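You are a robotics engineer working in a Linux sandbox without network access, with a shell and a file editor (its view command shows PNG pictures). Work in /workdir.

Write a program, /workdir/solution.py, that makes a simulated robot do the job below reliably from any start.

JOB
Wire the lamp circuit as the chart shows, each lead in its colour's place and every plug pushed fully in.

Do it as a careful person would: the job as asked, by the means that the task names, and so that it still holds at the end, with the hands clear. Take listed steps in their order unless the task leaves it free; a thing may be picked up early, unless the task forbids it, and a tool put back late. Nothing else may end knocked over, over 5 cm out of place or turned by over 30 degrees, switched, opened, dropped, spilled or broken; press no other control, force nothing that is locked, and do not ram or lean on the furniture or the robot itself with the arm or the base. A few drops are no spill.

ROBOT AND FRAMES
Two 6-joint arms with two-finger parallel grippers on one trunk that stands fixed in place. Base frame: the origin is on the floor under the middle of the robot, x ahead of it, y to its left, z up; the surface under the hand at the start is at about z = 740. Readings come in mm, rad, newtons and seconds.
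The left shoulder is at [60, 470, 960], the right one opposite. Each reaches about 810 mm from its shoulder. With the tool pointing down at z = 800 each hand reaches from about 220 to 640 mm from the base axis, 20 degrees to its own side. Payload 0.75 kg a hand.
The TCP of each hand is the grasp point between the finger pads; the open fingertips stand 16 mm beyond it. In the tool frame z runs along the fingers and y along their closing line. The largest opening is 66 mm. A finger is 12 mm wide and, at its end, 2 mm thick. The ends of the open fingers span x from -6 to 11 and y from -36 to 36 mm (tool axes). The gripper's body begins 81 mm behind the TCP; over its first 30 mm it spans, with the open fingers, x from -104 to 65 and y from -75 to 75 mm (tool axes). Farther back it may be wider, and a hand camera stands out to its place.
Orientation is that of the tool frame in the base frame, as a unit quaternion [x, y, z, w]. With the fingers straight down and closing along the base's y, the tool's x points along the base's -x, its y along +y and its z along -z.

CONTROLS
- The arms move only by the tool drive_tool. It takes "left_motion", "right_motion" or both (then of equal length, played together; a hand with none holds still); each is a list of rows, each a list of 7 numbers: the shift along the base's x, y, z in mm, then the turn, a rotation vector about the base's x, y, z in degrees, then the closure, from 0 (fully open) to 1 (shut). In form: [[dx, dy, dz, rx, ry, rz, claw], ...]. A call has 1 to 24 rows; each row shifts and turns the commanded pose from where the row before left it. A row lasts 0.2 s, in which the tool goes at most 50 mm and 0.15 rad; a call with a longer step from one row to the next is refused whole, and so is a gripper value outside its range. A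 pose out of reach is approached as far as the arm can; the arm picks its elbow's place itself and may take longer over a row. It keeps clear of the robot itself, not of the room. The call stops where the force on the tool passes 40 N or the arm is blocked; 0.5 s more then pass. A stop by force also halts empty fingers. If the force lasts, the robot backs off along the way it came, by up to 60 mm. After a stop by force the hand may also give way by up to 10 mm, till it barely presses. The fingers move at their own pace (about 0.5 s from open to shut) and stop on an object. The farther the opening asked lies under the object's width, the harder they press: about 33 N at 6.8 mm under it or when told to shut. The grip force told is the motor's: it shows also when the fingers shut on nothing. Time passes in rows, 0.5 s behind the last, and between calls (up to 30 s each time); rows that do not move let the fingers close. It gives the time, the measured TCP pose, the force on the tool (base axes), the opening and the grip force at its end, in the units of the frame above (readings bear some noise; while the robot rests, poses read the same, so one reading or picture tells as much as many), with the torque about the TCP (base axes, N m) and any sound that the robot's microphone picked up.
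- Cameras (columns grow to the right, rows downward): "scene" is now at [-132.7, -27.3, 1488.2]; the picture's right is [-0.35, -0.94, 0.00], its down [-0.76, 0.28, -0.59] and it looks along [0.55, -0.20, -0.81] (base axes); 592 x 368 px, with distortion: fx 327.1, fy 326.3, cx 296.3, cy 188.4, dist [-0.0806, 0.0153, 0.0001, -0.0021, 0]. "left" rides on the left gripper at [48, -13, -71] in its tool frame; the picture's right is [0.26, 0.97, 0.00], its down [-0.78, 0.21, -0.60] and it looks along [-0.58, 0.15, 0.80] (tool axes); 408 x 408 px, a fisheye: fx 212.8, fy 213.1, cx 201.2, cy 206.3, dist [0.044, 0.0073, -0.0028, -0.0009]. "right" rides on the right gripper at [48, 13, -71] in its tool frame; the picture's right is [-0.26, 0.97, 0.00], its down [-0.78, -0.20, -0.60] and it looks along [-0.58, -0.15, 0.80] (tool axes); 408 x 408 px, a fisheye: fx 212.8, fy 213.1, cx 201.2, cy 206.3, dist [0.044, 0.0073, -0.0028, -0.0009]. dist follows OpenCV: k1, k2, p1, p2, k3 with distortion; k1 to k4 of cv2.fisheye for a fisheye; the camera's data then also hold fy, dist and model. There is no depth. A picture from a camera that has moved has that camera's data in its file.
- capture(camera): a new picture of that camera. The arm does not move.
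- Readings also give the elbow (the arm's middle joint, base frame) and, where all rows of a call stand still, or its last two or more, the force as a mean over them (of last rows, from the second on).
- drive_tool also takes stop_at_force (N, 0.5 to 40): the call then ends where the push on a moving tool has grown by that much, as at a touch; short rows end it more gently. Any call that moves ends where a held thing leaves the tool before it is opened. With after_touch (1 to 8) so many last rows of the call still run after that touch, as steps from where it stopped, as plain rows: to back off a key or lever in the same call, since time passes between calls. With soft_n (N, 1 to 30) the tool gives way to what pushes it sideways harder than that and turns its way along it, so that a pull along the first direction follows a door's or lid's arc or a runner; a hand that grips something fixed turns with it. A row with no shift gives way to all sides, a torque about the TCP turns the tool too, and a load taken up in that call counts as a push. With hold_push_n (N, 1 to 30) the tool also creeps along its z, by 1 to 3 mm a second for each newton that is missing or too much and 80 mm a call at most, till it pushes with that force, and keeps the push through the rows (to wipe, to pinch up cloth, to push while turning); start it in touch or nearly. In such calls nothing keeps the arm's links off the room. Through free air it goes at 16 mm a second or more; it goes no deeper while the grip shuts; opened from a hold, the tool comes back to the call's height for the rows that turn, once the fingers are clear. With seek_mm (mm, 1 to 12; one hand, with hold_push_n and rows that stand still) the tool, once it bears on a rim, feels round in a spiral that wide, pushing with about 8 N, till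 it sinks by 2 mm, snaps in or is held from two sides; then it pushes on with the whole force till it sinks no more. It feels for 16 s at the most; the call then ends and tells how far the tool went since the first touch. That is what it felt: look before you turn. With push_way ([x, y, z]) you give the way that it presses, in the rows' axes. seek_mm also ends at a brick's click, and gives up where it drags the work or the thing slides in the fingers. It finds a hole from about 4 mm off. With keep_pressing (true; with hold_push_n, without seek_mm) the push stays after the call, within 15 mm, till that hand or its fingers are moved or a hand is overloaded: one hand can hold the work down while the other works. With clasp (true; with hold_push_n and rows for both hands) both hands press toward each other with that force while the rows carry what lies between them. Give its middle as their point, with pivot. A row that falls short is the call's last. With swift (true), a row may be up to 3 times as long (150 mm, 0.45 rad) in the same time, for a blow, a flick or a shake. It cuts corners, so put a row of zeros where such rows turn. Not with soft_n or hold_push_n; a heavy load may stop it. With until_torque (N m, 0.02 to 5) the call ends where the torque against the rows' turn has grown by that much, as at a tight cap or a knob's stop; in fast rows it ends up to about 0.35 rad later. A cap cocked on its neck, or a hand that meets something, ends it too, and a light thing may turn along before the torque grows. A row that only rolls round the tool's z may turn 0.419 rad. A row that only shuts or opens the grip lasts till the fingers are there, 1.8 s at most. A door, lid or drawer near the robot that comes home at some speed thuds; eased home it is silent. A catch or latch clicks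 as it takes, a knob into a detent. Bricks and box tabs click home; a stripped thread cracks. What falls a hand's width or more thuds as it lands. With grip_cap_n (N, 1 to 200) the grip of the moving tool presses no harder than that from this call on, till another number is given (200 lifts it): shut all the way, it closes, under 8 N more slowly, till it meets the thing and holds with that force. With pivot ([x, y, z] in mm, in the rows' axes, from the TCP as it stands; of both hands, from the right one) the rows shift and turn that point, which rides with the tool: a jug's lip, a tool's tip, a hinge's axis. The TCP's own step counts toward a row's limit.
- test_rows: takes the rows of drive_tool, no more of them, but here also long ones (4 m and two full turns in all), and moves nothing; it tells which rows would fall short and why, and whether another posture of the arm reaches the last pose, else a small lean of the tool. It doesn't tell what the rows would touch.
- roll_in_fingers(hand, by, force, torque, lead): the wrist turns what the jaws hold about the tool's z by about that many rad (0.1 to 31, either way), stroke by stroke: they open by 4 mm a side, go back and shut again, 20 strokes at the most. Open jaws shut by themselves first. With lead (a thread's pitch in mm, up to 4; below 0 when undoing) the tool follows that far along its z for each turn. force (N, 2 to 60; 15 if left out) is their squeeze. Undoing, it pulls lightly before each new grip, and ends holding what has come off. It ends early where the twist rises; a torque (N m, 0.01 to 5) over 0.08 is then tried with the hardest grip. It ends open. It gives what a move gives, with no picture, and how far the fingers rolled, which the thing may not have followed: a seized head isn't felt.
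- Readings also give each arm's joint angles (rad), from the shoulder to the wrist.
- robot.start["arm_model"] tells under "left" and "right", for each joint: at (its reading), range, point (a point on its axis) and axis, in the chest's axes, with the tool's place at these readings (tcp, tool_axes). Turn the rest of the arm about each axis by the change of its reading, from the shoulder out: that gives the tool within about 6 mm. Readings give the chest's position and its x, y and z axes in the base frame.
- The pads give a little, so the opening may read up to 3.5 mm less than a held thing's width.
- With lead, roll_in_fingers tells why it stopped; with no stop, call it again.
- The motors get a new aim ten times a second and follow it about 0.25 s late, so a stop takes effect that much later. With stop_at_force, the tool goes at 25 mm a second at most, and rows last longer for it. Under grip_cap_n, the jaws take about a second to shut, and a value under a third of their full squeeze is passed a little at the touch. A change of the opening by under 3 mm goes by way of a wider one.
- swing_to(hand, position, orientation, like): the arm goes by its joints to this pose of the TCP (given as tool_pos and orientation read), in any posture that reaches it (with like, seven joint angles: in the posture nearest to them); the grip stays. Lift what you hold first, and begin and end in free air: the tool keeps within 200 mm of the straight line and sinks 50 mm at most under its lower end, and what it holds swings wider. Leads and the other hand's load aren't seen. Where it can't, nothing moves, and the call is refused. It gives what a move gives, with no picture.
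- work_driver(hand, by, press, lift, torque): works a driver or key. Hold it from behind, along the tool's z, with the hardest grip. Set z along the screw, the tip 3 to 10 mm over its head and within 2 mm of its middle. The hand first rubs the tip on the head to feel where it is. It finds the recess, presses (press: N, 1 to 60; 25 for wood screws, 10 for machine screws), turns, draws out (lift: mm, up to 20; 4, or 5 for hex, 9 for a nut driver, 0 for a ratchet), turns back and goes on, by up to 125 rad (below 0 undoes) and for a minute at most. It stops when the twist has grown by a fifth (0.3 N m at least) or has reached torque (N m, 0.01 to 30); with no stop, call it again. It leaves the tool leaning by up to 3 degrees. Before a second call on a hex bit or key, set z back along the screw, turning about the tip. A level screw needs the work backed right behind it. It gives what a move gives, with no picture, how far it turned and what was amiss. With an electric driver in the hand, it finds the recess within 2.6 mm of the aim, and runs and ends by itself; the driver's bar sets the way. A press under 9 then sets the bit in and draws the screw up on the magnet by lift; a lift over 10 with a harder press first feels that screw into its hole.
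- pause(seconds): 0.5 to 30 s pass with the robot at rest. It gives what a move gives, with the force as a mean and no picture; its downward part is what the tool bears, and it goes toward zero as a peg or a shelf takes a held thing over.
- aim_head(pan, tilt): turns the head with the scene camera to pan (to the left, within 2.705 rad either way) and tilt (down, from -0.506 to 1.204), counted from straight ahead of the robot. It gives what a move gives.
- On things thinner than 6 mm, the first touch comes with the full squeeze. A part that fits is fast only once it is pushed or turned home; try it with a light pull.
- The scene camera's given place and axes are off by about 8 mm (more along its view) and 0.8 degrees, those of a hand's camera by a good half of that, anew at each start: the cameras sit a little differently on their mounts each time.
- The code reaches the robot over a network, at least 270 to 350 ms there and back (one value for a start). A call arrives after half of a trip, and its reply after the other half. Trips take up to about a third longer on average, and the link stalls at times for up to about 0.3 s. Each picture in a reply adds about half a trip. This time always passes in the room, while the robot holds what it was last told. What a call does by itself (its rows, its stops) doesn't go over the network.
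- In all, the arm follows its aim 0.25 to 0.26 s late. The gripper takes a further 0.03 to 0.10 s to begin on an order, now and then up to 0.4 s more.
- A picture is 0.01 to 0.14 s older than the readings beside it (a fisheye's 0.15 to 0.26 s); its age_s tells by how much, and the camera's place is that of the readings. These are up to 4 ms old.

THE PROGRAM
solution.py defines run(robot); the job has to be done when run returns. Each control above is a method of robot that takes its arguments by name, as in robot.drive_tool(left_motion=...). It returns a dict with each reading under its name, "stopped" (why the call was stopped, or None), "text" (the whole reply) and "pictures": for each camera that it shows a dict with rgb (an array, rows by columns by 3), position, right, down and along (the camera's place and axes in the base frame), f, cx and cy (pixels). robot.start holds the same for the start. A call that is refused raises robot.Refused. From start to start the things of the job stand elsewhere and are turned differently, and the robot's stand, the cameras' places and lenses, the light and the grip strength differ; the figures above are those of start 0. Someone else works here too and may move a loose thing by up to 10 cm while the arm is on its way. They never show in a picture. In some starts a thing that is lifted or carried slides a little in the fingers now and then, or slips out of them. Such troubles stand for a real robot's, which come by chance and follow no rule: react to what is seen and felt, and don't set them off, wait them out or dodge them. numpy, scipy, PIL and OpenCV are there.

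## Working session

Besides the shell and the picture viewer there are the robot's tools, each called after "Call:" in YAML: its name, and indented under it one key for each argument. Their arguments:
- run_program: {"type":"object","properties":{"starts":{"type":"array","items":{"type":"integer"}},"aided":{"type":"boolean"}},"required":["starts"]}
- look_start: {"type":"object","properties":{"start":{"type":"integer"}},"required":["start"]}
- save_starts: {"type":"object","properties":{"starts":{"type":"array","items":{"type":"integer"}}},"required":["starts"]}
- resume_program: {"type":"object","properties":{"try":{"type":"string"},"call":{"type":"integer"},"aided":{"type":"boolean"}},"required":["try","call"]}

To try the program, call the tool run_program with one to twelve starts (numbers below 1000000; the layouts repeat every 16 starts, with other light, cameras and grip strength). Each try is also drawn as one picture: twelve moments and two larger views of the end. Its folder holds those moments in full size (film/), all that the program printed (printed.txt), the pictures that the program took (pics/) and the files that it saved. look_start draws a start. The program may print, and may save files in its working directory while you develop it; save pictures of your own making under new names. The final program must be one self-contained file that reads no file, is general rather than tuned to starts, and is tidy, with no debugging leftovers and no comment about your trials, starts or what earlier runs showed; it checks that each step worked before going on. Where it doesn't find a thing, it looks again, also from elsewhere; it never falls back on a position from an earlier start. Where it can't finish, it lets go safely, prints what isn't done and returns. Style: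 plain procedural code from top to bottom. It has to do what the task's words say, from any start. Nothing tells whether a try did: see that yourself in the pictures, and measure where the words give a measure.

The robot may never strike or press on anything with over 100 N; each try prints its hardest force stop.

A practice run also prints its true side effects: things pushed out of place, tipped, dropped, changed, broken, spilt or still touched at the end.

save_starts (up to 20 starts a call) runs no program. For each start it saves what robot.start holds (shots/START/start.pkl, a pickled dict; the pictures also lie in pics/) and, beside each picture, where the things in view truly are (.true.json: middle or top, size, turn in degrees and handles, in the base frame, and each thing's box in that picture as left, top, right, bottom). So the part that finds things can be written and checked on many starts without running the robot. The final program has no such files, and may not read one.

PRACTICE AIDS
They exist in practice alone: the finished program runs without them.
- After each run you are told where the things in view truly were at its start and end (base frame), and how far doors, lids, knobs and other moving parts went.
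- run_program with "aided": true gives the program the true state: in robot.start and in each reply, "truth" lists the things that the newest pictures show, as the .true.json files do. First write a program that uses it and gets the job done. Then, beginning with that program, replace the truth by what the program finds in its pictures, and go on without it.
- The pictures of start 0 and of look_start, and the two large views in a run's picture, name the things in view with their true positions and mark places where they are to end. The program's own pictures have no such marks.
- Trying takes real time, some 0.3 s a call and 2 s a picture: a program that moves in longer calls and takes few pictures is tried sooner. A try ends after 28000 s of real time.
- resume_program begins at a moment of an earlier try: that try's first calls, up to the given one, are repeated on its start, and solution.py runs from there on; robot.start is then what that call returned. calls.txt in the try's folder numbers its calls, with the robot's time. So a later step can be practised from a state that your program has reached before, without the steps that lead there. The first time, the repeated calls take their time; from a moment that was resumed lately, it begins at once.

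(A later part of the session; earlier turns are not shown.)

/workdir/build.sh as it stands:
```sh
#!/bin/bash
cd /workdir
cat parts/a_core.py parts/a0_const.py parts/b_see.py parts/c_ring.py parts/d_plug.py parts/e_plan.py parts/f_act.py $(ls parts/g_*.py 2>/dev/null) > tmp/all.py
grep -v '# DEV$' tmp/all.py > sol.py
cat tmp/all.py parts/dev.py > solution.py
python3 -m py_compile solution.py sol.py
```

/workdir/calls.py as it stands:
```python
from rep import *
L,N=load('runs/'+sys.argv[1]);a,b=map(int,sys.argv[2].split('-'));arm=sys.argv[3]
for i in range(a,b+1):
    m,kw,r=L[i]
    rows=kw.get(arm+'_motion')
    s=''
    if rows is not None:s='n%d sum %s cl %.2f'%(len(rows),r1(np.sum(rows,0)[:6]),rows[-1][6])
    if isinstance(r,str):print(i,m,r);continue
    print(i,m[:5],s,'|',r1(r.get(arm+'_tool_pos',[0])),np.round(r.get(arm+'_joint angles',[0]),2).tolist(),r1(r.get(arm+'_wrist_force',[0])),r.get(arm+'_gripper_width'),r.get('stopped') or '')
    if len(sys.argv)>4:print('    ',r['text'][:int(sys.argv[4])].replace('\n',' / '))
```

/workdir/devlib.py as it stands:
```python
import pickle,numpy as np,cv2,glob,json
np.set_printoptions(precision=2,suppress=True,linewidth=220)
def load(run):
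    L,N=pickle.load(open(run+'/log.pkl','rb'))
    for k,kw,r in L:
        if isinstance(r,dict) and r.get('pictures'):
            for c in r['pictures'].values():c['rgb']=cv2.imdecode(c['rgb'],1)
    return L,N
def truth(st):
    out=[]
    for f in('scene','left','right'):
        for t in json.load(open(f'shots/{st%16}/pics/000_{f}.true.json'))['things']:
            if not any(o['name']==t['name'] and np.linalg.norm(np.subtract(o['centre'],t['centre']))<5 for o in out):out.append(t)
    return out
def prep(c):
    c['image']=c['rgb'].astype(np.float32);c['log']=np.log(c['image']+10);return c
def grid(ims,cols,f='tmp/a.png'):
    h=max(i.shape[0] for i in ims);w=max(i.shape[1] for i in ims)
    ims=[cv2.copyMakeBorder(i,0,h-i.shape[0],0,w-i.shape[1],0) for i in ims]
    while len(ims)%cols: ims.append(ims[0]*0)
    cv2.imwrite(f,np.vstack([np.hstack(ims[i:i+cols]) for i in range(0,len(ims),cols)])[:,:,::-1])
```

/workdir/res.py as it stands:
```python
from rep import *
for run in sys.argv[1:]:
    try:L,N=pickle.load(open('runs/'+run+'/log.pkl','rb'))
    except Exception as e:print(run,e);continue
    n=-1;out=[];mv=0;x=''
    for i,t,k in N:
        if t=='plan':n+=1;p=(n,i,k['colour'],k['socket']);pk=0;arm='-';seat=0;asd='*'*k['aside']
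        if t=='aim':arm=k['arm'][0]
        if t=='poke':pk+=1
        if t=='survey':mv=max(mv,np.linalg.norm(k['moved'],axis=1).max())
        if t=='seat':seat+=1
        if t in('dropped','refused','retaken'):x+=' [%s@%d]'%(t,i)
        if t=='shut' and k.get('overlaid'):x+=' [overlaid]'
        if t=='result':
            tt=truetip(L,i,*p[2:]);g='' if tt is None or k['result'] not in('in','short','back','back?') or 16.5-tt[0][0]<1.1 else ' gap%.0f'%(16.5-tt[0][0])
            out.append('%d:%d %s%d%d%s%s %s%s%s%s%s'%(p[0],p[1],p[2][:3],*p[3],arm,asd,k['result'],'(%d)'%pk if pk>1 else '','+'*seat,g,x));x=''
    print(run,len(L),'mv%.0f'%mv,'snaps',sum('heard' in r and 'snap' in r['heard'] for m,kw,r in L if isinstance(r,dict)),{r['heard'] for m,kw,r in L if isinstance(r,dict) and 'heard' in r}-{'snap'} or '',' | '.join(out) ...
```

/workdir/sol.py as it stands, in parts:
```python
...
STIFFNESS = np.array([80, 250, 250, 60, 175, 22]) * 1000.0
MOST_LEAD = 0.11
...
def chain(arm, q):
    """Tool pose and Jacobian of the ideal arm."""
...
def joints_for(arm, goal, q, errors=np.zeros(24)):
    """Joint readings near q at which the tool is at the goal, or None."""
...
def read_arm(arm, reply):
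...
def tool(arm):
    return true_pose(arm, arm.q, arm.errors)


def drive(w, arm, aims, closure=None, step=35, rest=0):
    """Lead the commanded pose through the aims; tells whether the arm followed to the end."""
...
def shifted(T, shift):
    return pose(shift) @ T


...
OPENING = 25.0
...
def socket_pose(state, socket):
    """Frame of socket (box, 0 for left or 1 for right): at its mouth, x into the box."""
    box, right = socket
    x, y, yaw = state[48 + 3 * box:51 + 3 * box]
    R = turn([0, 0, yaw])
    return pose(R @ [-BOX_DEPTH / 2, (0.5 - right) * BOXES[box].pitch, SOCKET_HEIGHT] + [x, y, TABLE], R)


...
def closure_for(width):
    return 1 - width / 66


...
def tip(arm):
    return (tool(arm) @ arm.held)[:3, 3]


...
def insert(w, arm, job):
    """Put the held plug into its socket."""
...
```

View /workdir/tmp/a.png

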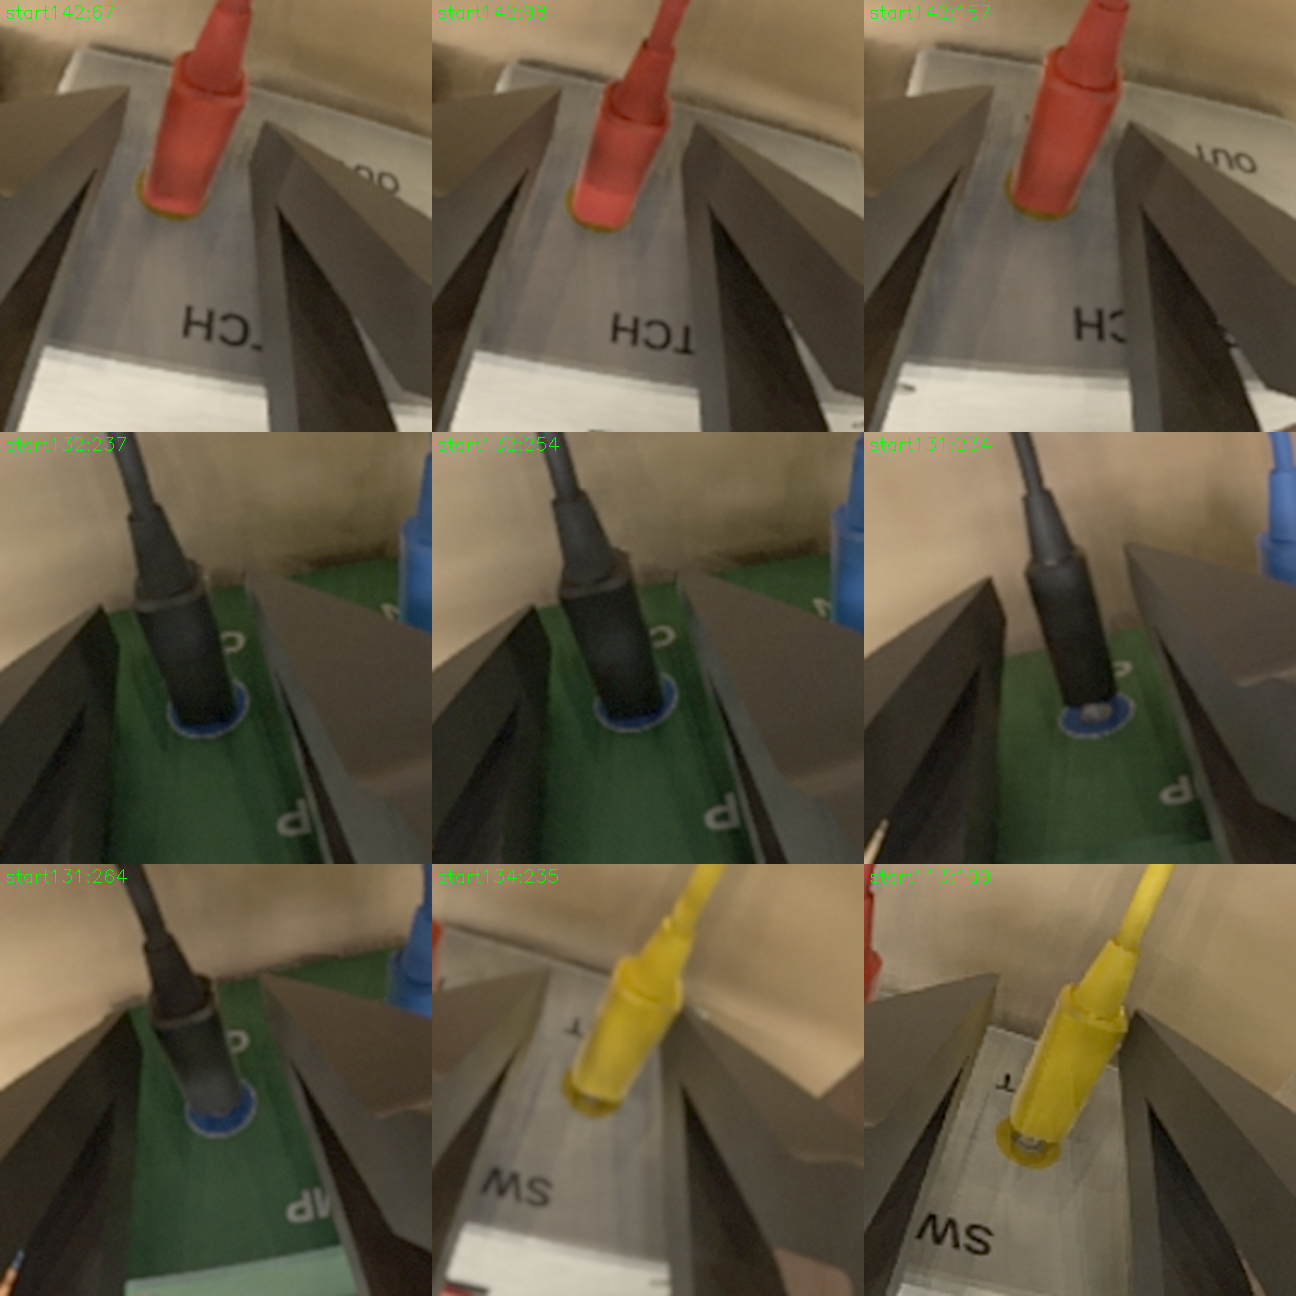

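View /workdir/runs/020_start132/film.png

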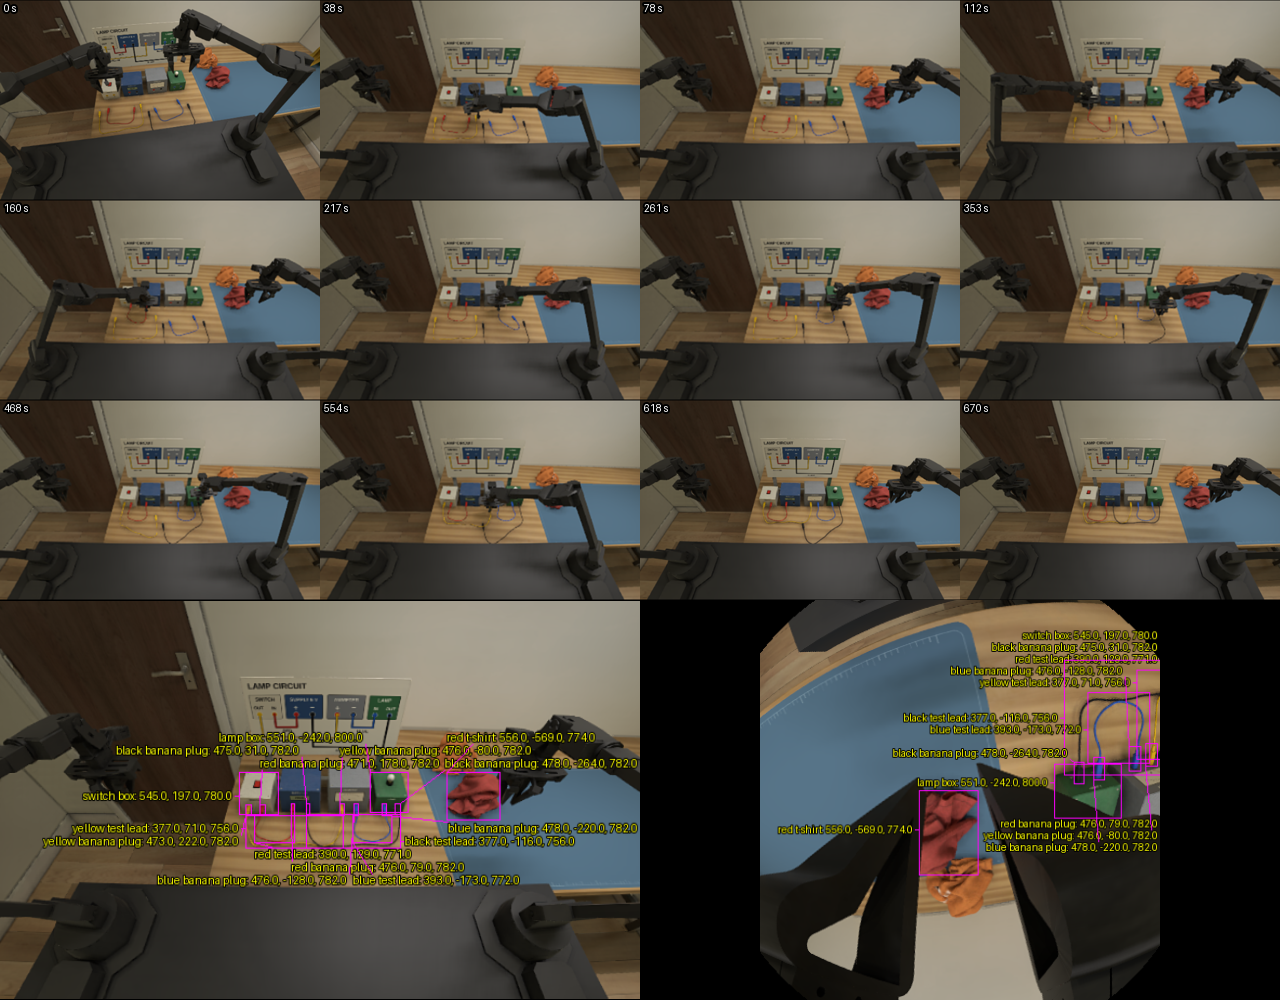

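```bash
cd /workdir && cat > parts/g_exp.py <<'E'

import time, re
def push_home(w, arm, socket, limit):
    frame, free, rest = socket_pose(w.state, socket), arm.lag.copy(), arm.force
    start, axis, felt = tool(arm), frame[:3, 0], 0.0
    depth = (tip(arm) - frame[:3, 3]) @ axis
    went_in, w.snapped = socket in w.seated, False
    for _ in range(14):
        moved = tool(arm)[:3, 3] - start[:3, 3]
        q = joints_for(arm, shifted(start, 0.7 * moved + axis * (0.3 * moved @ axis + 4)), arm.q, arm.errors)
        force = axis * min(felt + (3 if went_in or depth > 7 else 0.5), limit)
        wrench = np.r_[force, np.cross(start[:3, :3] @ arm.held[:3, 3], force)]
        lead = q - arm.q + chain(arm, q)[1].T @ wrench / STIFFNESS
        share = min(1, MOST_LEAD / np.abs(lead + free).max())
        done = drive(w, arm, [chain(arm, arm.q + free + share * lead)[0]], step=6)
        gained = (tip(arm) - frame[:3, 3]) @ axis - depth
        depth, felt = depth + gained, max(0, (rest - arm.force) @ axis)
        went_in = went_in or depth > 11 or w.snapped
        if went_in or felt > 7.5: break
    if not went_in:
        drive(w, arm, [chain(arm, arm.q + free)[0]], step=12)
        return False
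    def show(tag, r):
        read_arm(arm, r)
        print(tag, '%.1f/%.0f' % ((tip(arm) - frame[:3, 3]) @ axis, -arm.force @ axis), re.findall(r'heard[^\n]*', r['text']), r['time_s'], end=' | ')
    print('d %.1f' % depth, end=' | ')
    show('call', w.robot.drive_tool(**{arm.name + '_motion': [[0, 0, 0, 0, 0, 0, 1]]}, hold_push_n=12 + 2 * (len(w.home) % 3), keep_pressing=True, push_way=axis.tolist()))
    time.sleep(12)
    show('after sleep', w.robot.pause(seconds=0.5))
    show('pause', w.robot.pause(seconds=2))
    show('harder', w.robot.drive_tool(**{arm.name + '_motion': [[0, 0, 0, 0, 0, 0, 1]] * 8}, hold_push_n=20, push_way=axis.tolist()))
    print()
    r = w.robot.drive_tool(**{arm.name + '_motion': [[0, 0, 0, 0, 0, 0, 1]]})
    w.seated.add(socket); w.home.add(socket)
    arm.closure = closure_for(OPENING)
    raise RuntimeError('enough')
E
./build.sh
```

```text
(no output)
```

Call:
run_program:
  starts: [142,130,141]

```text
start 142: the program ran to its end; ended at 135 s after 66 calls; force stops 0; side effects: red test lead a is still touched; picture: runs/023_start142/film.png
truly, at the start (base frame, mm): red test lead middle [318.0, 22.0, 745.0]; red banana plug middle [325.0, 124.0, 746.0], turned -54.0 degrees; red banana plug middle [429.0, 22.0, 746.0], turned -45.0 degrees; yellow test lead middle [323.0, 97.0, 742.0]; yellow banana plug middle [436.0, 221.0, 746.0], turned -91.0 degrees; yellow banana plug middle [430.0, -33.0, 746.0], turned -91.0 degrees; blue test lead middle [312.0, -244.0, 743.0]; blue banana plug middle [382.0, -162.0, 746.0], turned -85.0 degrees; blue banana plug middle [396.0, -321.0, 746.0], turned -85.0 degrees; black test lead middle [250.0, -161.0, 742.0]; black banana plug middle [400.0, -84.0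, 746.0], turned -112.0 degrees; black banana plug middle [306.0, -320.0, 746.0], turned -112.0 degrees; switch box middle [550.0, 147.0, 780.0], turned -90.0 degrees; battery supply middle [550.0, 5.0, 795.0], turned -90.0 degrees; ammeter middle [546.0, -147.0, 802.0], turned -88.0 degrees; lamp box middle [550.0, -292.0, 800.0], turned -90.0 degrees
truly, at the end (base frame, mm): red test lead middle [379.0, 64.0, 757.0]; red banana plug middle [478.0, 124.0, 781.0], turned -90.0 degrees; red banana plug middle [435.0, 17.0, 746.0], turned -65.0 degrees; yellow test lead middle [323.0, 97.0, 742.0]; yellow banana plug middle [436.0, 221.0, 746.0], turned -91.0 degrees; yellow banana plug middle [430.0, -33.0, 746.0], turned -91.0 degrees; blue test lead middle [312.0, -244.0, 743.0]; blue banana plug middle [382.0, -162.0, 746.0], turned -85.0 degrees; blue banana plug middle [396.0, -321.0, 746.0], turned -85.0 degrees; black test lead middle [250.0, -161.0, 742.0]; black banana plug middle [400.0, -84.0, 746.0], turned -112.0 degrees; black banana plug middle [306.0, -320.0, 746.0], turned -112.0 degrees; switch box middle [550.0, 147.0, 780.0], turned -90.0 degrees; battery supply middle [550.0, 5.0, 795.0], turned -90.0 degrees; ammeter middle [546.0, -147.0, 802.0], turned -88.0 degrees; lamp box middle [550.0, -292.0, 800.0], turned -90.0 degrees
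d 13.5 | call 14.8/16 [] 115.0 | after sleep 20.2/20 ['heard: snap'] 128.3 | pause 20.3/20 [] 131.1 | harder 22.0/29 [] 133.5 | 
Traceback (most recent call last):
  File "solution.py", line 1488, in run
    try: _run(_Rec(robot))
         ~~~~^^^^^^^^^^^^^
  File "solution.py", line 1416, in run
    wire_up(w)
    ~~~~~~~^^^
  File "solution.py", line 1406, in wire_up
    next_plug(w, scene)
    ~~~~~~~~~^^^^^^^^^^
  File "solution.py", line 1376, in next_plug
    work_on(w, scene, jobs[first], w.tries[jobs[first].socket] % 3 == 0)
    ~~~~~~~^^^^^^^^^^^^^^^^^^^^^^^^^^^^^^^^^^^^^^^^^^^^^^^^^^^^^^^^^^^^^
  File "solution.py", line 1349, in work_on
    insert(w, arm, job)
    ~~~~~~^^^^^^^^^^^^^
  File "solution.py", line 1278, in insert
    went_in = np.linalg.norm(arrived - aside) < 2.5 and push_home(w, arm, job.socket, 20)
                                                        ~~~~~~~~~^^^^^^^^^^^^^^^^^^^^^^^^
  File "solution.py", line 1463, in push_home
    raise RuntimeError('enough')
RuntimeError: enough

cpu 21

start 130: the program ran to its end; ended at 143 s after 67 calls; force stops 0; side effects: red test lead a is still touched; picture: runs/023_start130/film.png
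truly, at the start (base frame, mm): red test lead middle [399.0, 180.0, 743.0]; red banana plug middle [482.0, 253.0, 746.0], turned -94.0 degrees; red banana plug middle [469.0, 94.0, 746.0], turned -94.0 degrees; yellow test lead middle [360.0, 173.0, 742.0]; yellow banana plug middle [457.0, 311.0, 746.0], turned -84.0 degrees; yellow banana plug middle [484.0, 58.0, 746.0], turned -84.0 degrees; blue test lead middle [379.0, -108.0, 743.0]; blue banana plug middle [476.0, -54.0, 746.0], turned -107.0 degrees; blue banana plug middle [429.0, -207.0, 746.0], turned -107.0 degrees; black test lead middle [334.0, -122.0, 742.0]; black banana plug middle [443.0, 6.0, 746.0], turned -89.0 degrees; black banana plug middle [447.0, -248.0, 746.0], turned -89.0 degrees; switch box middle [591.0, 254.0, 780.0], turned -87.0 degrees; battery supply middle [600.0, 105.0, 795.0], turned -90.0 degrees; ammeter middle [600.0, -50.0, 802.0], turned -90.0 degrees; lamp box middle [592.0, -190.0, 800.0], turned -91.0 degrees
truly, at the end (base frame, mm): red test lead middle [421.0, 158.0, 758.0]; red banana plug middle [525.0, 222.0, 782.0], turned -85.0 degrees; red banana plug middle [471.0, 96.0, 746.0], turned -77.0 degrees; yellow test lead middle [360.0, 173.0, 742.0]; yellow banana plug middle [457.0, 311.0, 746.0], turned -84.0 degrees; yellow banana plug middle [484.0, 58.0, 746.0], turned -84.0 degrees; blue test lead middle [379.0, -108.0, 743.0]; blue banana plug middle [476.0, -54.0, 746.0], turned -107.0 degrees; blue banana plug middle [429.0, -207.0, 746.0], turned -107.0 degrees; black test lead middle [334.0, -122.0, 742.0]; black banana plug middle [443.0, 6.0, 746.0], turned -89.0 degrees; black banana plug middle [447.0, -248.0, 746.0], turned -89.0 degrees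; switch box middle [595.0, 252.0, 780.0], turned -83.0 degrees; battery supply middle [600.0, 105.0, 795.0], turned -90.0 degrees; ammeter middle [600.0, -50.0, 802.0], turned -90.0 degrees; red t-shirt middle [606.0, -519.0, 774.0]
d 13.3 | call 15.0/14 [] 122.8 | after sleep 24.1/19 ['heard: snap'] 136.2 | pause 24.5/20 [] 139.0 | harder 26.1/30 [] 141.6 | 
Traceback (most recent call last):
  File "solution.py", line 1488, in run
    try: _run(_Rec(robot))
         ~~~~^^^^^^^^^^^^^
  File "solution.py", line 1416, in run
    wire_up(w)
    ~~~~~~~^^^
  File "solution.py", line 1406, in wire_up
    next_plug(w, scene)
    ~~~~~~~~~^^^^^^^^^^
  File "solution.py", line 1376, in next_plug
    work_on(w, scene, jobs[first], w.tries[jobs[first].socket] % 3 == 0)
    ~~~~~~~^^^^^^^^^^^^^^^^^^^^^^^^^^^^^^^^^^^^^^^^^^^^^^^^^^^^^^^^^^^^^
  File "solution.py", line 1349, in work_on
    insert(w, arm, job)
    ~~~~~~^^^^^^^^^^^^^
  File "solution.py", line 1278, in insert
    went_in = np.linalg.norm(arrived - aside) < 2.5 and push_home(w, arm, job.socket, 20)
                                                        ~~~~~~~~~^^^^^^^^^^^^^^^^^^^^^^^^
  File "solution.py", line 1463, in push_home
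    raise RuntimeError('enough')
RuntimeError: enough

cpu 22

start 141: the program ran to its end; ended at 135 s after 65 calls; force stops 0; side effects: red test lead a is still touched; picture: runs/023_start141/film.png
truly, at the start (base frame, mm): red test lead middle [266.0, 144.0, 743.0]; red banana plug middle [371.0, 181.0, 746.0], turned -117.0 degrees; red banana plug middle [298.0, 38.0, 746.0], turned -117.0 degrees; yellow test lead middle [229.0, 120.0, 742.0]; yellow banana plug middle [337.0, 249.0, 746.0], turned -89.0 degrees; yellow banana plug middle [342.0, -5.0, 746.0], turned -89.0 degrees; blue test lead middle [294.0, -186.0, 743.0]; blue banana plug middle [353.0, -93.0, 746.0], turned -79.0 degrees; blue banana plug middle [385.0, -249.0, 746.0], turned -79.0 degrees; black test lead middle [263.0, -148.0, 742.0]; black banana plug middle [394.0, -41.0, 746.0], turned -100.0 degrees; black banana plug middle [350.0, -292.0, 746.0], turned -100.0 degrees; switch box middle [486.0, 192.0, 780.0], turned -92.0 degrees; battery supply middle [500.0, 55.0, 795.0], turned -90.0 degrees; ammeter middle [500.0, -100.0, 802.0], turned -90.0 degrees; lamp box middle [500.0, -242.0, 800.0], turned -90.0 degrees
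truly, at the end (base frame, mm): red test lead middle [299.0, 121.0, 756.0]; red banana plug middle [427.0, 165.0, 781.0], turned -90.0 degrees; red banana plug middle [307.0, 26.0, 746.0], turned -116.0 degrees; yellow test lead middle [229.0, 120.0, 742.0]; yellow banana plug middle [337.0, 249.0, 746.0], turned -89.0 degrees; yellow banana plug middle [342.0, -5.0, 746.0], turned -89.0 degrees; blue test lead middle [294.0, -186.0, 743.0]; blue banana plug middle [353.0, -93.0, 746.0], turned -79.0 degrees; blue banana plug middle [385.0, -249.0, 746.0], turned -79.0 degrees; black test lead middle [263.0, -148.0, 742.0]; black banana plug middle [394.0, -41.0, 746.0], turned -100.0 degrees; black banana plug middle [350.0, -292.0, 746.0], turned -100.0 degrees; switch box middle [499.0, 189.0, 780.0], turned -88.0 degrees; battery supply middle [500.0, 55.0, 795.0], turned -90.0 degrees; ammeter middle [500.0, -100.0, 802.0], turned -90.0 degrees; red t-shirt middle [506.0, -569.0, 774.0]
d 14.1 | call 15.3/14 [] 115.0 | after sleep 21.3/18 ['heard: snap'] 128.4 | pause 21.6/19 [] 131.2 | harder 35.8/25 [] 133.7 | 
Traceback (most recent call last):
  File "solution.py", line 1488, in run
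    try: _run(_Rec(robot))
         ~~~~^^^^^^^^^^^^^
  File "solution.py", line 1416, in run
    wire_up(w)
    ~~~~~~~^^^
  File "solution.py", line 1406, in wire_up
    next_plug(w, scene)
    ~~~~~~~~~^^^^^^^^^^
  File "solution.py", line 1376, in next_plug
    work_on(w, scene, jobs[first], w.tries[jobs[first].socket] % 3 == 0)
    ~~~~~~~^^^^^^^^^^^^^^^^^^^^^^^^^^^^^^^^^^^^^^^^^^^^^^^^^^^^^^^^^^^^^
  File "solution.py", line 1349, in work_on
    insert(w, arm, job)
    ~~~~~~^^^^^^^^^^^^^
  File "solution.py", line 1278, in insert
    went_in = np.linalg.norm(arrived - aside) < 2.5 and push_home(w, arm, job.socket, 20)
                                                        ~~~~~~~~~^^^^^^^^^^^^^^^^^^^^^^^^
  File "solution.py", line 1463, in push_home
    raise RuntimeError('enough')
RuntimeError: enough

cpu 20
```

```bash
cd /workdir && rm parts/g_exp.py && ./build.sh && python3 calls.py 022_start130 655-748 right | cut -c1-60,61-200 | awk -F'|' '{print $1 "|" $2}' | sed -E 's/\[[-0-9., ]*\] \[([-0-9., ]*)\] ([0-9.]+) $/ f[\1] \2/' | cut -c1-150
```

```text
655 drive n1 sum [0.6, -0.1, -0.0, -0.0, 0.0, -0.0] cl 1.00 | [524.8, -78.1, 790.0]  f[-11.5, -2.2, 2.0] 10.8
656 drive n2 sum [-6.6, 6.5, -2.2, -0.0, 0.5, 0.7] cl 1.00 | [525.1, -78.1, 790.1]  f[-16.1, -7.8, 3.0] 10.8
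657 drive n3 sum [11.6, -10.6, 3.5, 0.0, -0.8, -1.1] cl 1.00 | [526.7, -78.2, 790.2]  f[-17.6, -6.3, 0.0] 10.8
658 drive n2 sum [5.2, -3.7, 1.2, -0.0, -0.2, -0.4] cl 1.00 | [529.1, -78.1, 790.1]  f[-14.2, -1.5, 0.8] 10.8
659 drive n4 sum [-27.2, 26.2, -9.3, -0.3, 2.0, 2.9] cl 1.00 | [529.2, -78.5, 790.3]  f[-10.4, -8.5, 3.3] 10.8
660 drive n7 sum [-20.6, 16.9, -5.8, -0.1, 1.3, 1.9] cl 1.00 | [529.1, -78.7, 790.4]  f[-5.5, -10.3, 4.2] 10.8
661 drive n4 sum [-7.9, 6.1, -2.1, -0.1, 0.5, 0.7] cl 1.00 | [529.2, -78.7, 790.5]  f[-5.5, -12.5, 7.2] 10.8
662 drive n4 sum [-8.0, 5.9, -2.1, -0.1, 0.5, 0.7] cl 1.00 | [529.2, -78.8, 790.5]  f[-2.4, -12.1, 8.0] 10.8
663 drive n4 sum [-8.1, 5.8, -2.1, -0.1, 0.5, 0.7] cl 1.00 | [529.1, -78.9, 790.5]  f[8.4, -5.7, 7.7] 10.8
664 drive n4 sum [-8.1, 5.6, -2.1, -0.1, 0.5, 0.7] cl 1.00 | [529.0, -78.9, 790.4]  f[10.8, -6.8, 9.2] 10.8
665 drive n4 sum [-8.2, 5.5, -2.1, -0.1, 0.5, 0.7] cl 1.00 | [528.9, -78.8, 790.3]  f[14.0, -4.2, 10.9] 10.8
666 drive n4 sum [-8.3, 5.3, -2.0, -0.1, 0.5, 0.7] cl 1.00 | [528.5, -78.7, 790.5]  f[8.2, -12.0, 10.1] 10.8
667 drive n4 sum [-8.4, 5.2, -2.0, -0.1, 0.5, 0.7] cl 1.00 | [527.3, -77.8, 790.2] [0.72, 0.94, 0.0, 0.98, -0.09, 0.96, 0.78] [3.8, 5.1, 2.5] 10.7 sto
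668 drive n20 sum [-80.1, 60.9, -27.6, -0.7, 4.5, 8.1] cl 1.00 | [523.0, -77.7, 789.4] [0.73, 0.94, 0.0, 1.0, -0.09, 0.96, 0.78] [5.3, 5.4, 2.7] 10.8 
669 drive n5 sum [-84.5, -5.9, 16.3, 1.0, 1.7, 0.7] cl 1.00 | [437.2, -85.3, 812.2]  f[-5.9, -7.4, 1.2] 10.7
670 captu  | [0] [0] [0] None 
671 drive n3 sum [20.8, 5.9, -8.3, 0.0, 0.0, 0.0] cl 1.00 | [456.9, -78.8, 801.5]  f[-6.8, -6.1, 1.5] 10.7
672 drive n2 sum [16.1, 0.9, 0.9, 0.0, 0.0, 0.0] cl 1.00 | [471.5, -77.5, 802.2]  f[-7.2, -6.5, 2.1] 10.7
673 captu  | [0] [0] [0] None 
674 drive n2 sum [12.0, -1.9, -1.2, 0.0, 0.0, 0.0] cl 1.00 | [483.7, -78.8, 801.1]  f[-9.5, -7.3, 1.4] 10.7
675 captu  | [0] [0] [0] None 
676 drive n2 sum [9.8, -1.7, -1.7, 0.0, 0.0, 0.0] cl 1.00 | [494.7, -80.2, 799.5]  f[-8.4, -7.2, 0.7] 10.7
677 captu  | [0] [0] [0] None 
678 drive n1 sum [5.4, -0.1, -1.0, 0.0, 0.0, 0.0] cl 1.00 | [499.0, -80.0, 798.4]  f[-9.0, -7.2, 0.7] 10.7
679 captu  | [0] [0] [0] None 
680 drive n1 sum [5.1, 0.1, -0.8, 0.0, 0.0, 0.0] cl 1.00 | [504.7, -79.7, 798.1]  f[-9.1, -7.3, 0.1] 10.7
681 drive n1 sum [4.7, 0.0, -4.4, 0.0, 0.0, 0.0] cl 1.00 | [509.1, -79.4, 793.7]  f[-8.3, -7.7, 0.9] 10.7
682 drive n1 sum [5.2, -1.1, 0.3, 0.0, -0.1, -0.1] cl 1.00 | [512.1, -79.2, 792.6]  f[-9.8, -7.9, 1.3] 10.7
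683 drive n2 sum [6.7, -3.1, 0.3, 0.0, -0.2, -0.4] cl 1.00 | [515.7, -79.1, 790.1]  f[-4.6, -1.9, -0.1] 10.7
684 drive n1 sum [2.3, 1.1, -2.1, -0.0, 0.1, 0.1] cl 1.00 | [517.7, -79.0, 789.9]  f[-11.7, -9.2, 2.1] 10.7
685 drive n3 sum [10.5, -7.4, 2.3, 0.0, -0.6, -0.8] cl 1.00 | [522.7, -79.0, 790.0]  f[-9.0, -3.0, 0.7] 10.7
686 drive n2 sum [-4.8, 5.9, -1.9, -0.0, 0.5, 0.6] cl 1.00 | [523.3, -79.0, 790.1]  f[-13.8, -8.9, 2.3] 10.7
687 drive n3 sum [12.6, -10.8, 3.5, 0.0, -0.8, -1.2] cl 1.00 | [524.2, -78.8, 790.0]  f[-9.8, -1.5, 1.3] 10.7
688 drive n3 sum [-9.1, 9.1, -3.0, -0.0, 0.7, 1.0] cl 1.00 | [525.1, -78.9, 790.0]  f[-15.0, -8.5, 2.6] 10.7
689 drive n4 sum [13.8, -11.9, 3.7, 0.0, -0.9, -1.3] cl 1.00 | [525.5, -78.8, 790.0]  f[-17.1, -7.1, 0.4] 10.7
690 drive n2 sum [5.5, -4.8, 1.5, 0.0, -0.4, -0.5] cl 1.00 | [527.1, -78.8, 789.8]  f[-13.5, -2.0, 0.7] 10.7
691 drive n2 sum [-7.3, 8.3, -2.8, -0.0, 0.6, 0.9] cl 1.00 | [527.5, -78.5, 790.7]  f[-22.2, -11.8, 2.9] 10.8
692 drive n6 sum [21.4, -20.5, 7.0, -0.0, -1.5, -2.1] cl 1.00 | [527.7, -78.2, 790.5]  f[-18.1, 0.5, 3.4] 10.7
693 drive n3 sum [-9.7, 10.2, -3.2, 0.0, 0.7, 1.0] cl 1.00 | [527.9, -78.1, 790.6]  f[-24.6, -9.7, 2.2] 10.7
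694 drive n4 sum [15.7, -15.8, 4.9, -0.0, -1.1, -1.6] cl 1.00 | [527.9, -77.2, 790.6]  f[-31.4, -9.6, 0.4] 10.8
695 drive n6 sum [-44.2, 42.6, -13.8, -0.2, 3.5, 4.1] cl 1.00 | [527.9, -78.0, 791.3]  f[-18.8, -15.5, 5.3] 10.7
696 drive n7 sum [-20.7, 17.0, -5.6, -0.1, 1.4, 1.9] cl 1.00 | [526.3, -77.6, 790.4]  f[-7.2, -11.1, 6.8] 10.8
697 drive n4 sum [-7.9, 6.1, -2.1, -0.0, 0.5, 0.7] cl 1.00 | [526.2, -77.6, 790.5]  f[-7.2, -12.9, 5.5] 10.7
698 drive n4 sum [-8.0, 6.0, -2.0, -0.1, 0.5, 0.7] cl 1.00 | [526.1, -77.7, 790.5]  f[-0.3, -10.8, 9.0] 10.7
699 drive n4 sum [-8.1, 5.8, -2.0, -0.1, 0.5, 0.7] cl 1.00 | [525.9, -77.8, 790.6]  f[-0.5, -13.0, 7.6] 10.7
700 drive n4 sum [-8.2, 5.7, -2.0, -0.1, 0.5, 0.7] cl 1.00 | [525.8, -77.9, 790.6]  f[5.0, -10.1, 8.2] 10.7
701 drive n4 sum [-8.3, 5.5, -2.0, -0.1, 0.5, 0.7] cl 1.00 | [525.9, -78.0, 790.8]  f[9.0, -8.7, 8.1] 10.8
702 drive n4 sum [-8.3, 5.4, -2.0, -0.1, 0.5, 0.7] cl 1.00 | [524.6, -76.8, 790.3]  f[12.9, -8.2, 11.1] 10.8
703 drive n4 sum [-8.4, 5.2, -2.0, -0.1, 0.5, 0.7] cl 1.00 | [473.4, -34.1, 777.0]  f[0.7, 0.2, 0.4] 10.8
704 drive n4 sum [27.9, -21.5, 4.9, -9.5, -4.0, -9.4] cl 1.00 | [482.4, -47.0, 775.7]  f[-9.8, -12.1, 1.1] 10.8
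705 drive n1 sum [0.4, 0.9, -6.8, 0.0, 0.0, 0.0] cl 1.00 | [483.1, -46.9, 768.4]  f[-8.5, -10.3, 1.7] 10.8
706 drive n1 sum [-0.2, 0.9, -6.4, 0.0, 0.0, 0.0] cl 1.00 | [483.3, -46.5, 761.7]  f[-8.6, -10.3, 2.0] 10.8
707 drive n3 sum [0.0, 0.0, 0.0, 0.0, 0.0, 0.0] cl 0.62 | [483.1, -45.5, 761.5]  f[0.2, 1.0, -0.4] 24.7
708 drive n3 sum [-11.3, 0.2, 56.5, 0.5, -0.2, -0.3] cl 0.62 | [473.0, -43.7, 806.2]  f[10.8, 12.8, -2.6] 24.7
709 drive n18 sum [-179.6, -414.6, 184.7, 1.0, 12.2, 2.0] cl 0.62 | [296.0, -452.0, 1011.3]  f[3.7, 1.2, 0.1] 24.7
710 aim_h  | [295.9, -452.0, 1011.2]  f[3.2, 0.8, 0.6] 24.7
711 captu  | [0] [0] [0] None 
712 drive n15 sum [142.9, 239.4, -196.5, -4.0, -16.1, -19.5] cl 0.62 | [437.1, -218.7, 814.7]  f[-0.8, -2.0, 2.3] 24.7
713 captu  | [0] [0] [0] None 
714 drive n3 sum [2.7, -0.3, -28.3, 0.0, 0.0, 0.0] cl 0.62 | [439.5, -216.1, 787.7]  f[0.7, 0.1, 2.9] 24.7
715 drive n2 sum [2.8, -2.8, -13.9, 0.0, 0.0, 0.0] cl 0.62 | [439.6, -216.1, 773.3]  f[-1.0, -0.2, 2.6] 24.7
716 captu  | [0] [0] [0] None 
717 drive n1 sum [4.5, -2.8, -8.8, 0.0, 0.0, 0.0] cl 0.62 | [442.3, -220.9, 762.1]  f[-3.2, -1.9, 2.4] 24.7
718 drive n1 sum [3.1, 0.1, -5.6, 0.0, 0.0, 0.0] cl 0.62 | [442.2, -221.1, 757.9]  f[-11.8, -6.2, 10.4] 24.5
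719 drive n4 sum [0, 0, 0, 0, 0, 0] cl 1.00 | [443.3, -220.5, 758.1]  f[-10.4, -5.0, 9.5] 11.1
720 drive n9 sum [-17.5, 52.4, 51.9, 0.1, 0.9, 20.7] cl 1.00 | [432.0, -169.7, 809.6]  f[-0.6, -1.0, 2.1] 11.1
721 captu  | [0] [0] [0] None 
722 drive n2 sum [18.0, -1.8, -4.8, 0.0, 0.0, 0.0] cl 1.00 | [445.2, -171.9, 801.1]  f[-6.3, -4.8, 1.8] 11.0
723 drive n2 sum [19.8, -0.3, 2.1, 0.0, 0.0, 0.0] cl 1.00 | [464.7, -172.2, 801.9]  f[-7.7, -3.6, 1.9] 11.0
724 captu  | [0] [0] [0] None 
725 drive n2 sum [11.0, -0.8, -0.4, 0.0, 0.0, 0.0] cl 1.00 | [475.3, -172.5, 801.1]  f[-6.5, -4.5, 0.7] 11.0
726 captu  | [0] [0] [0] None 
727 drive n2 sum [9.9, -1.3, -1.4, 0.0, 0.0, 0.0] cl 1.00 | [486.1, -173.1, 800.5]  f[-6.5, -4.7, 1.3] 11.0
728 captu  | [0] [0] [0] None 
729 drive n1 sum [5.7, -0.6, -1.2, 0.0, 0.0, 0.0] cl 1.00 | [491.7, -173.8, 798.4]  f[-7.3, -4.5, 0.8] 11.0
730 captu  | [0] [0] [0] None 
731 drive n1 sum [4.9, -0.4, -1.1, 0.0, 0.0, 0.0] cl 1.00 | [496.6, -173.6, 797.7]  f[-8.0, -5.6, 1.5] 11.0
732 drive n1 sum [4.9, -0.6, -3.1, 0.0, 0.0, 0.0] cl 1.00 | [500.0, -175.2, 794.3]  f[-8.0, -4.8, 1.3] 11.0
733 drive n1 sum [4.8, -0.7, 0.3, 0.0, -0.1, -0.1] cl 1.00 | [504.4, -175.8, 793.9]  f[-7.7, -4.5, 1.6] 11.0
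734 drive n1 sum [4.4, -0.5, -0.3, -0.0, 0.0, -0.0] cl 1.00 | [506.8, -174.6, 792.6]  f[-8.2, -4.6, 1.8] 11.0
735 drive n1 sum [4.5, -0.9, -0.1, 0.0, -0.2, -0.2] cl 1.00 | [509.2, -174.2, 792.1]  f[-8.6, -4.9, 1.7] 11.0
736 drive n1 sum [3.1, -0.4, -0.1, 0.0, -0.1, -0.1] cl 1.00 | [512.3, -174.0, 791.8]  f[-10.5, -5.6, 1.8] 11.0
737 drive n1 sum [3.5, -2.7, 1.2, 0.0, -0.3, -0.3] cl 1.00 | [513.3, -174.3, 791.8]  f[-9.4, -4.1, -0.4] 11.0
738 drive n1 sum [-1.0, 1.4, -0.8, -0.0, 0.2, 0.2] cl 1.00 | [514.6, -174.2, 792.0]  f[-10.7, -5.4, 1.5] 11.0
739 drive n1 sum [3.6, -1.9, 1.1, 0.0, -0.2, -0.2] cl 1.00 | [515.4, -174.2, 791.9]  f[-13.3, -5.7, 1.5] 11.0
740 drive n2 sum [5.4, -3.9, 1.9, 0.0, -0.4, -0.4] cl 1.00 | [516.4, -174.1, 792.2]  f[-15.4, -5.9, 1.3] 11.0
741 drive n1 sum [4.6, -3.2, 1.8, 0.0, -0.4, -0.3] cl 1.00 | [517.1, -173.8, 792.1]  f[-17.9, -4.1, 0.2] 11.0
742 drive n2 sum [5.0, -3.7, 1.8, 0.0, -0.4, -0.4] cl 1.00 | [517.5, -173.7, 792.1]  f[-16.5, -4.2, 0.0] 11.0
743 drive n1 sum [-2.0, 2.2, -1.1, -0.0, 0.2, 0.2] cl 1.00 | [518.9, -173.9, 792.1]  f[-12.4, -3.2, -0.5] 11.0
744 drive n2 sum [-5.8, 6.1, -3.1, -0.1, 0.7, 0.6] cl 1.00 | [519.9, -174.0, 792.0]  f[-10.7, -3.5, 0.7] 11.0
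745 drive n2 sum [-10.4, 9.0, -5.1, -0.0, 1.1, 1.1] cl 1.00 | [519.9, -174.1, 792.1]  f[-4.3, -2.4, 2.2] 11.0
746 drive n6 sum [-14.5, 11.5, -5.9, -0.2, 1.4, 1.2] cl 1.00 | [519.9, -174.3, 792.1]  f[-1.1, -3.6, 6.3] 11.0
747 drive n4 sum [-5.5, 4.1, -2.2, -0.1, 0.5, 0.4] cl 1.00 | [519.9, -174.3, 792.3]  f[-2.1, -7.3, 6.7] 11.0
748 drive n4 sum [-5.6, 4.1, -2.1, -0.1, 0.5, 0.4] cl 1.00 | [519.9, -174.3, 792.2]  f[0.3, -7.4, 5.1] 11.0
```

```bash
cd /workdir && python3 res.py 017_start100 017_start96 017_start102 | cut -c1-700; cat runs/017_start100/printed.txt runs/017_start96/printed.txt; cat > tmp/snapd.py <<'E'
import sys,os; sys.path.insert(0,'/workdir')
from devlib import *
import numpy as np
for run in sorted(os.listdir('runs')):
    if not run[:3] in sys.argv[1:] or not os.path.exists('runs/'+run+'/log.pkl'): continue
    L,N=load('runs/'+run)
    seq=[];out=None
    for i,tag,k in N:
        if tag=='plan': s=(k['colour'],k['socket'])
        if tag=='push':
            seq.append('%.1f/%.0f%s'%(k['depth'],k['felt'],'*' if 'snap' in L[i][2]['text'] else ''))
        elif tag=='poke':
            if k['went_in'] and '*' not in ''.join(seq): out=[run,i,s,' '.join(seq[-6:])]
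            seq=[]
        elif tag=='regrip' and out: 
            if seq: out.append('| '+' '.join(seq[-3:]))
            seq=[]
        elif tag=='result':
            if out: print(*out,'| '+' '.join(seq[-3:]),k['result'])
            seq=[];out=None
E
python3 tmp/snapd.py 013 014 015 016 017 019 020
```

```text
017_start100 [Errno 2] No such file or directory: 'runs/017_start100/log.pkl'
017_start96 555 mv8 snaps 7  0:40 red01l in | 1:76 red10l in | 2:111 blu21r in | 3:149 blu30r in | 4:187 yel00l in | 5:222 bla11r short+++ | 6:280 bla11l back?+++ | 7:312 bla11l back?+++ | 8:344 bla11r back?+++ | 9:383 bla11l back?+++ | 10:415 yel20r in(3)+ | 11:518 bla31r in 
017_start102 414 mv9 snaps 6  0:36 red01l in | 1:72 red10l in | 2:111 blu21r in | 3:147 blu30r in | 4:182 yel00l in+ | 5:229 bla31r in | 6:267 yel20r* moved | 7:288 bla11r no grip | 8:309 yel20r no way | 9:316 bla11r no way | 10:321 bla11r* no way | 11:328 yel20r no way | 12:335 bla11r no way | 13:345 bla11r no way | 14:354 yel20r* no way | 15:359 yel20r no way | 16:364 yel20r no way | 17:371 yel20r* no way | 18:377 yel20r no way | 19:382 yel20r no way | 20:387 yel20r* no way | 21:392 bla11l* no way | 22:399 bla11l no way | 23:406 bla11r no way 
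Not done: no plug is fully in the left socket of the ammeter.
Not done: no plug is fully in the right socket of the ammeter.
cpu 137
Not done: no plug is fully in the right socket of the supply.
cpu 90
014_start0 371 ('yellow', (2, 0)) 10.8/5 13.7/8 16.4/13 16.9/20 17.4/19 17.6/23 |  in
014_start1 190 ('yellow', (0, 0)) 12.1/6 16.2/9 17.4/16 25.9/11 26.0/20 27.0/25 |  in
014_start14 173 ('blue', (2, 1)) 7.0/7 7.7/10 10.5/11 12.0/16 13.9/21 14.3/24 |  in
015_start0 441 ('yellow', (2, 0)) 6.0/1 8.9/1 11.7/5 16.0/10 16.6/17 17.6/22 | 20.4/26* 22.0/31 22.1/31 in
015_start15 165 ('red', (1, 0)) 16.2/0 15.7/0 15.6/0 15.5/0 15.5/0 15.5/0 |  missed
015_start15 218 ('blue', (2, 1)) 20.2/5 20.3/5 20.3/7 20.4/9 25.7/5 26.5/8 | 22.3/10 22.8/9* 23.0/9 in
015_start15 521 ('yellow', (2, 0)) 10.7/4 10.9/3 11.0/5 11.3/2 11.7/4 12.9/2 | 21.3/4 21.5/5 21.5/7 | 20.5/4 20.8/6 20.8/5 in
015_start15 615 ('black', (1, 1)) 13.1/4 13.2/0 13.2/3 13.3/1 13.3/3 13.3/1 | 17.1/4 17.2/8 17.2/5 | 20.8/6 20.8/10 21.0/6 in
015_start4 578 ('black', (1, 1)) 12.3/10 13.3/15 16.2/14 16.7/19 17.8/19 18.5/21 | 16.7/20 18.4/24 18.7/0* in
015_start6 264 ('yellow', (0, 0)) 16.0/4 16.9/8 22.6/8 25.2/12 29.5/14 29.7/21 | 22.0/15 22.0/19 22.0/26 in
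016_start5 195 ('blue', (3, 0)) 14.5/8 17.3/9 25.2/6 29.2/8 29.3/14 30.5/22 | 19.3/9 20.0/16 24.6/17* in
016_start8 240 ('yellow', (0, 0)) 17.0/4 19.7/8 24.1/9 24.7/17 25.1/18 25.9/22 | 18.4/17 20.9/17 24.4/20* in
016_start8 390 ('yellow', (2, 0)) 12.8/4 16.3/7 18.8/7 19.6/14 21.1/19 21.2/15 | 17.2/11 21.3/2* in
017_start102 216 ('yellow', (0, 0)) 12.8/4 15.8/6 18.5/7 20.5/14 26.9/13 27.1/22 | 19.9/9 22.6/15* in
017_start104 312 ('yellow', (2, 0)) 8.3/3 9.9/7 22.1/2 22.3/12 23.5/18 24.9/17 | 20.0/4 20.6/13 24.5/14* in
017_start105 189 ('yellow', (0, 0)) 5.9/1 8.8/3 9.2/11 10.1/18 10.5/20 10.7/22 |  short
017_start107 111 ('red', (1, 0)) 7.7/3 12.1/4 14.1/11 20.0/16 27.9/20 28.9/23 | 17.2/15 17.3/27 | 15.5/16 15.6/26 | 15.7/12 15.7/23 short
017_start110 233 ('yellow', (0, 0)) 7.7/1 10.6/5 15.3/8 16.3/14 17.9/16 18.4/21 | 17.6/7 20.1/8* in
017_start110 330 ('yellow', (2, 0)) 9.9/4 14.9/5 16.9/11 21.6/9 23.1/14 23.4/21 | 18.1/6 20.5/7* in
017_start96 252 ('black', (1, 1)) 5.6/1 9.4/1 12.6/6 15.9/7 18.5/13 18.8/16 | 16.4/6 16.8/13 17.0/18 | 14.5/6 15.0/12 15.3/20 | 12.6/9 12.7/16 12.9/16 short
017_start96 501 ('yellow', (2, 0)) 6.5/1 9.9/2 12.2/8 15.3/13 17.7/17 17.9/25 | 15.8/17 18.3/19 22.9/18* in
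017_start97 179 ('blue', (2, 1)) 7.0/0 8.2/9 13.4/13 14.3/20 15.4/18 |  short
017_start99 187 ('blue', (3, 0)) 8.6/5 12.5/7 14.3/13 15.4/17 15.9/19 16.2/21 | 16.0/8 16.4/15 20.6/15* in
019_start112 247 ('yellow', (0, 0)) 14.3/18 15.4/16 15.5/15 15.7/16 15.9/18 16.0/21 | 16.8/4 18.0/7 21.5/10* in
019_start113 197 ('yellow', (0, 0)) 8.3/2 11.9/5 13.8/12 23.0/10 23.5/18 23.6/24 | 19.3/15 22.2/20 25.3/24* in
020_start131 232 ('black', (3, 1)) 5.1/1 7.9/3 12.0/5 13.1/12 14.2/17 15.3/24 | 16.3/8 16.8/17 17.0/27 | 16.0/11 16.0/21 16.1/28 | 16.1/12 16.2/19 16.3/28 short
020_start132 235 ('black', (3, 1)) 8.1/3 12.7/5 14.2/10 17.9/10 19.9/15 20.1/23 | 17.5/15 17.6/23 17.7/25 | 16.9/8 17.0/16 17.1/25 | 16.7/19 16.8/22 16.9/26 short
020_start134 233 ('yellow', (0, 0)) 8.9/3 12.1/4 14.9/9 15.7/16 24.7/19 24.9/26 | 19.5/9 24.0/8* in
020_start142 65 ('red', (0, 1)) 6.1/1 10.4/3 14.2/6 18.4/9 20.4/15 21.0/23 | 18.0/16 18.2/20 18.9/23 | 16.6/9 17.3/17 17.6/27 | 16.8/9 17.2/16 17.3/24 short
```

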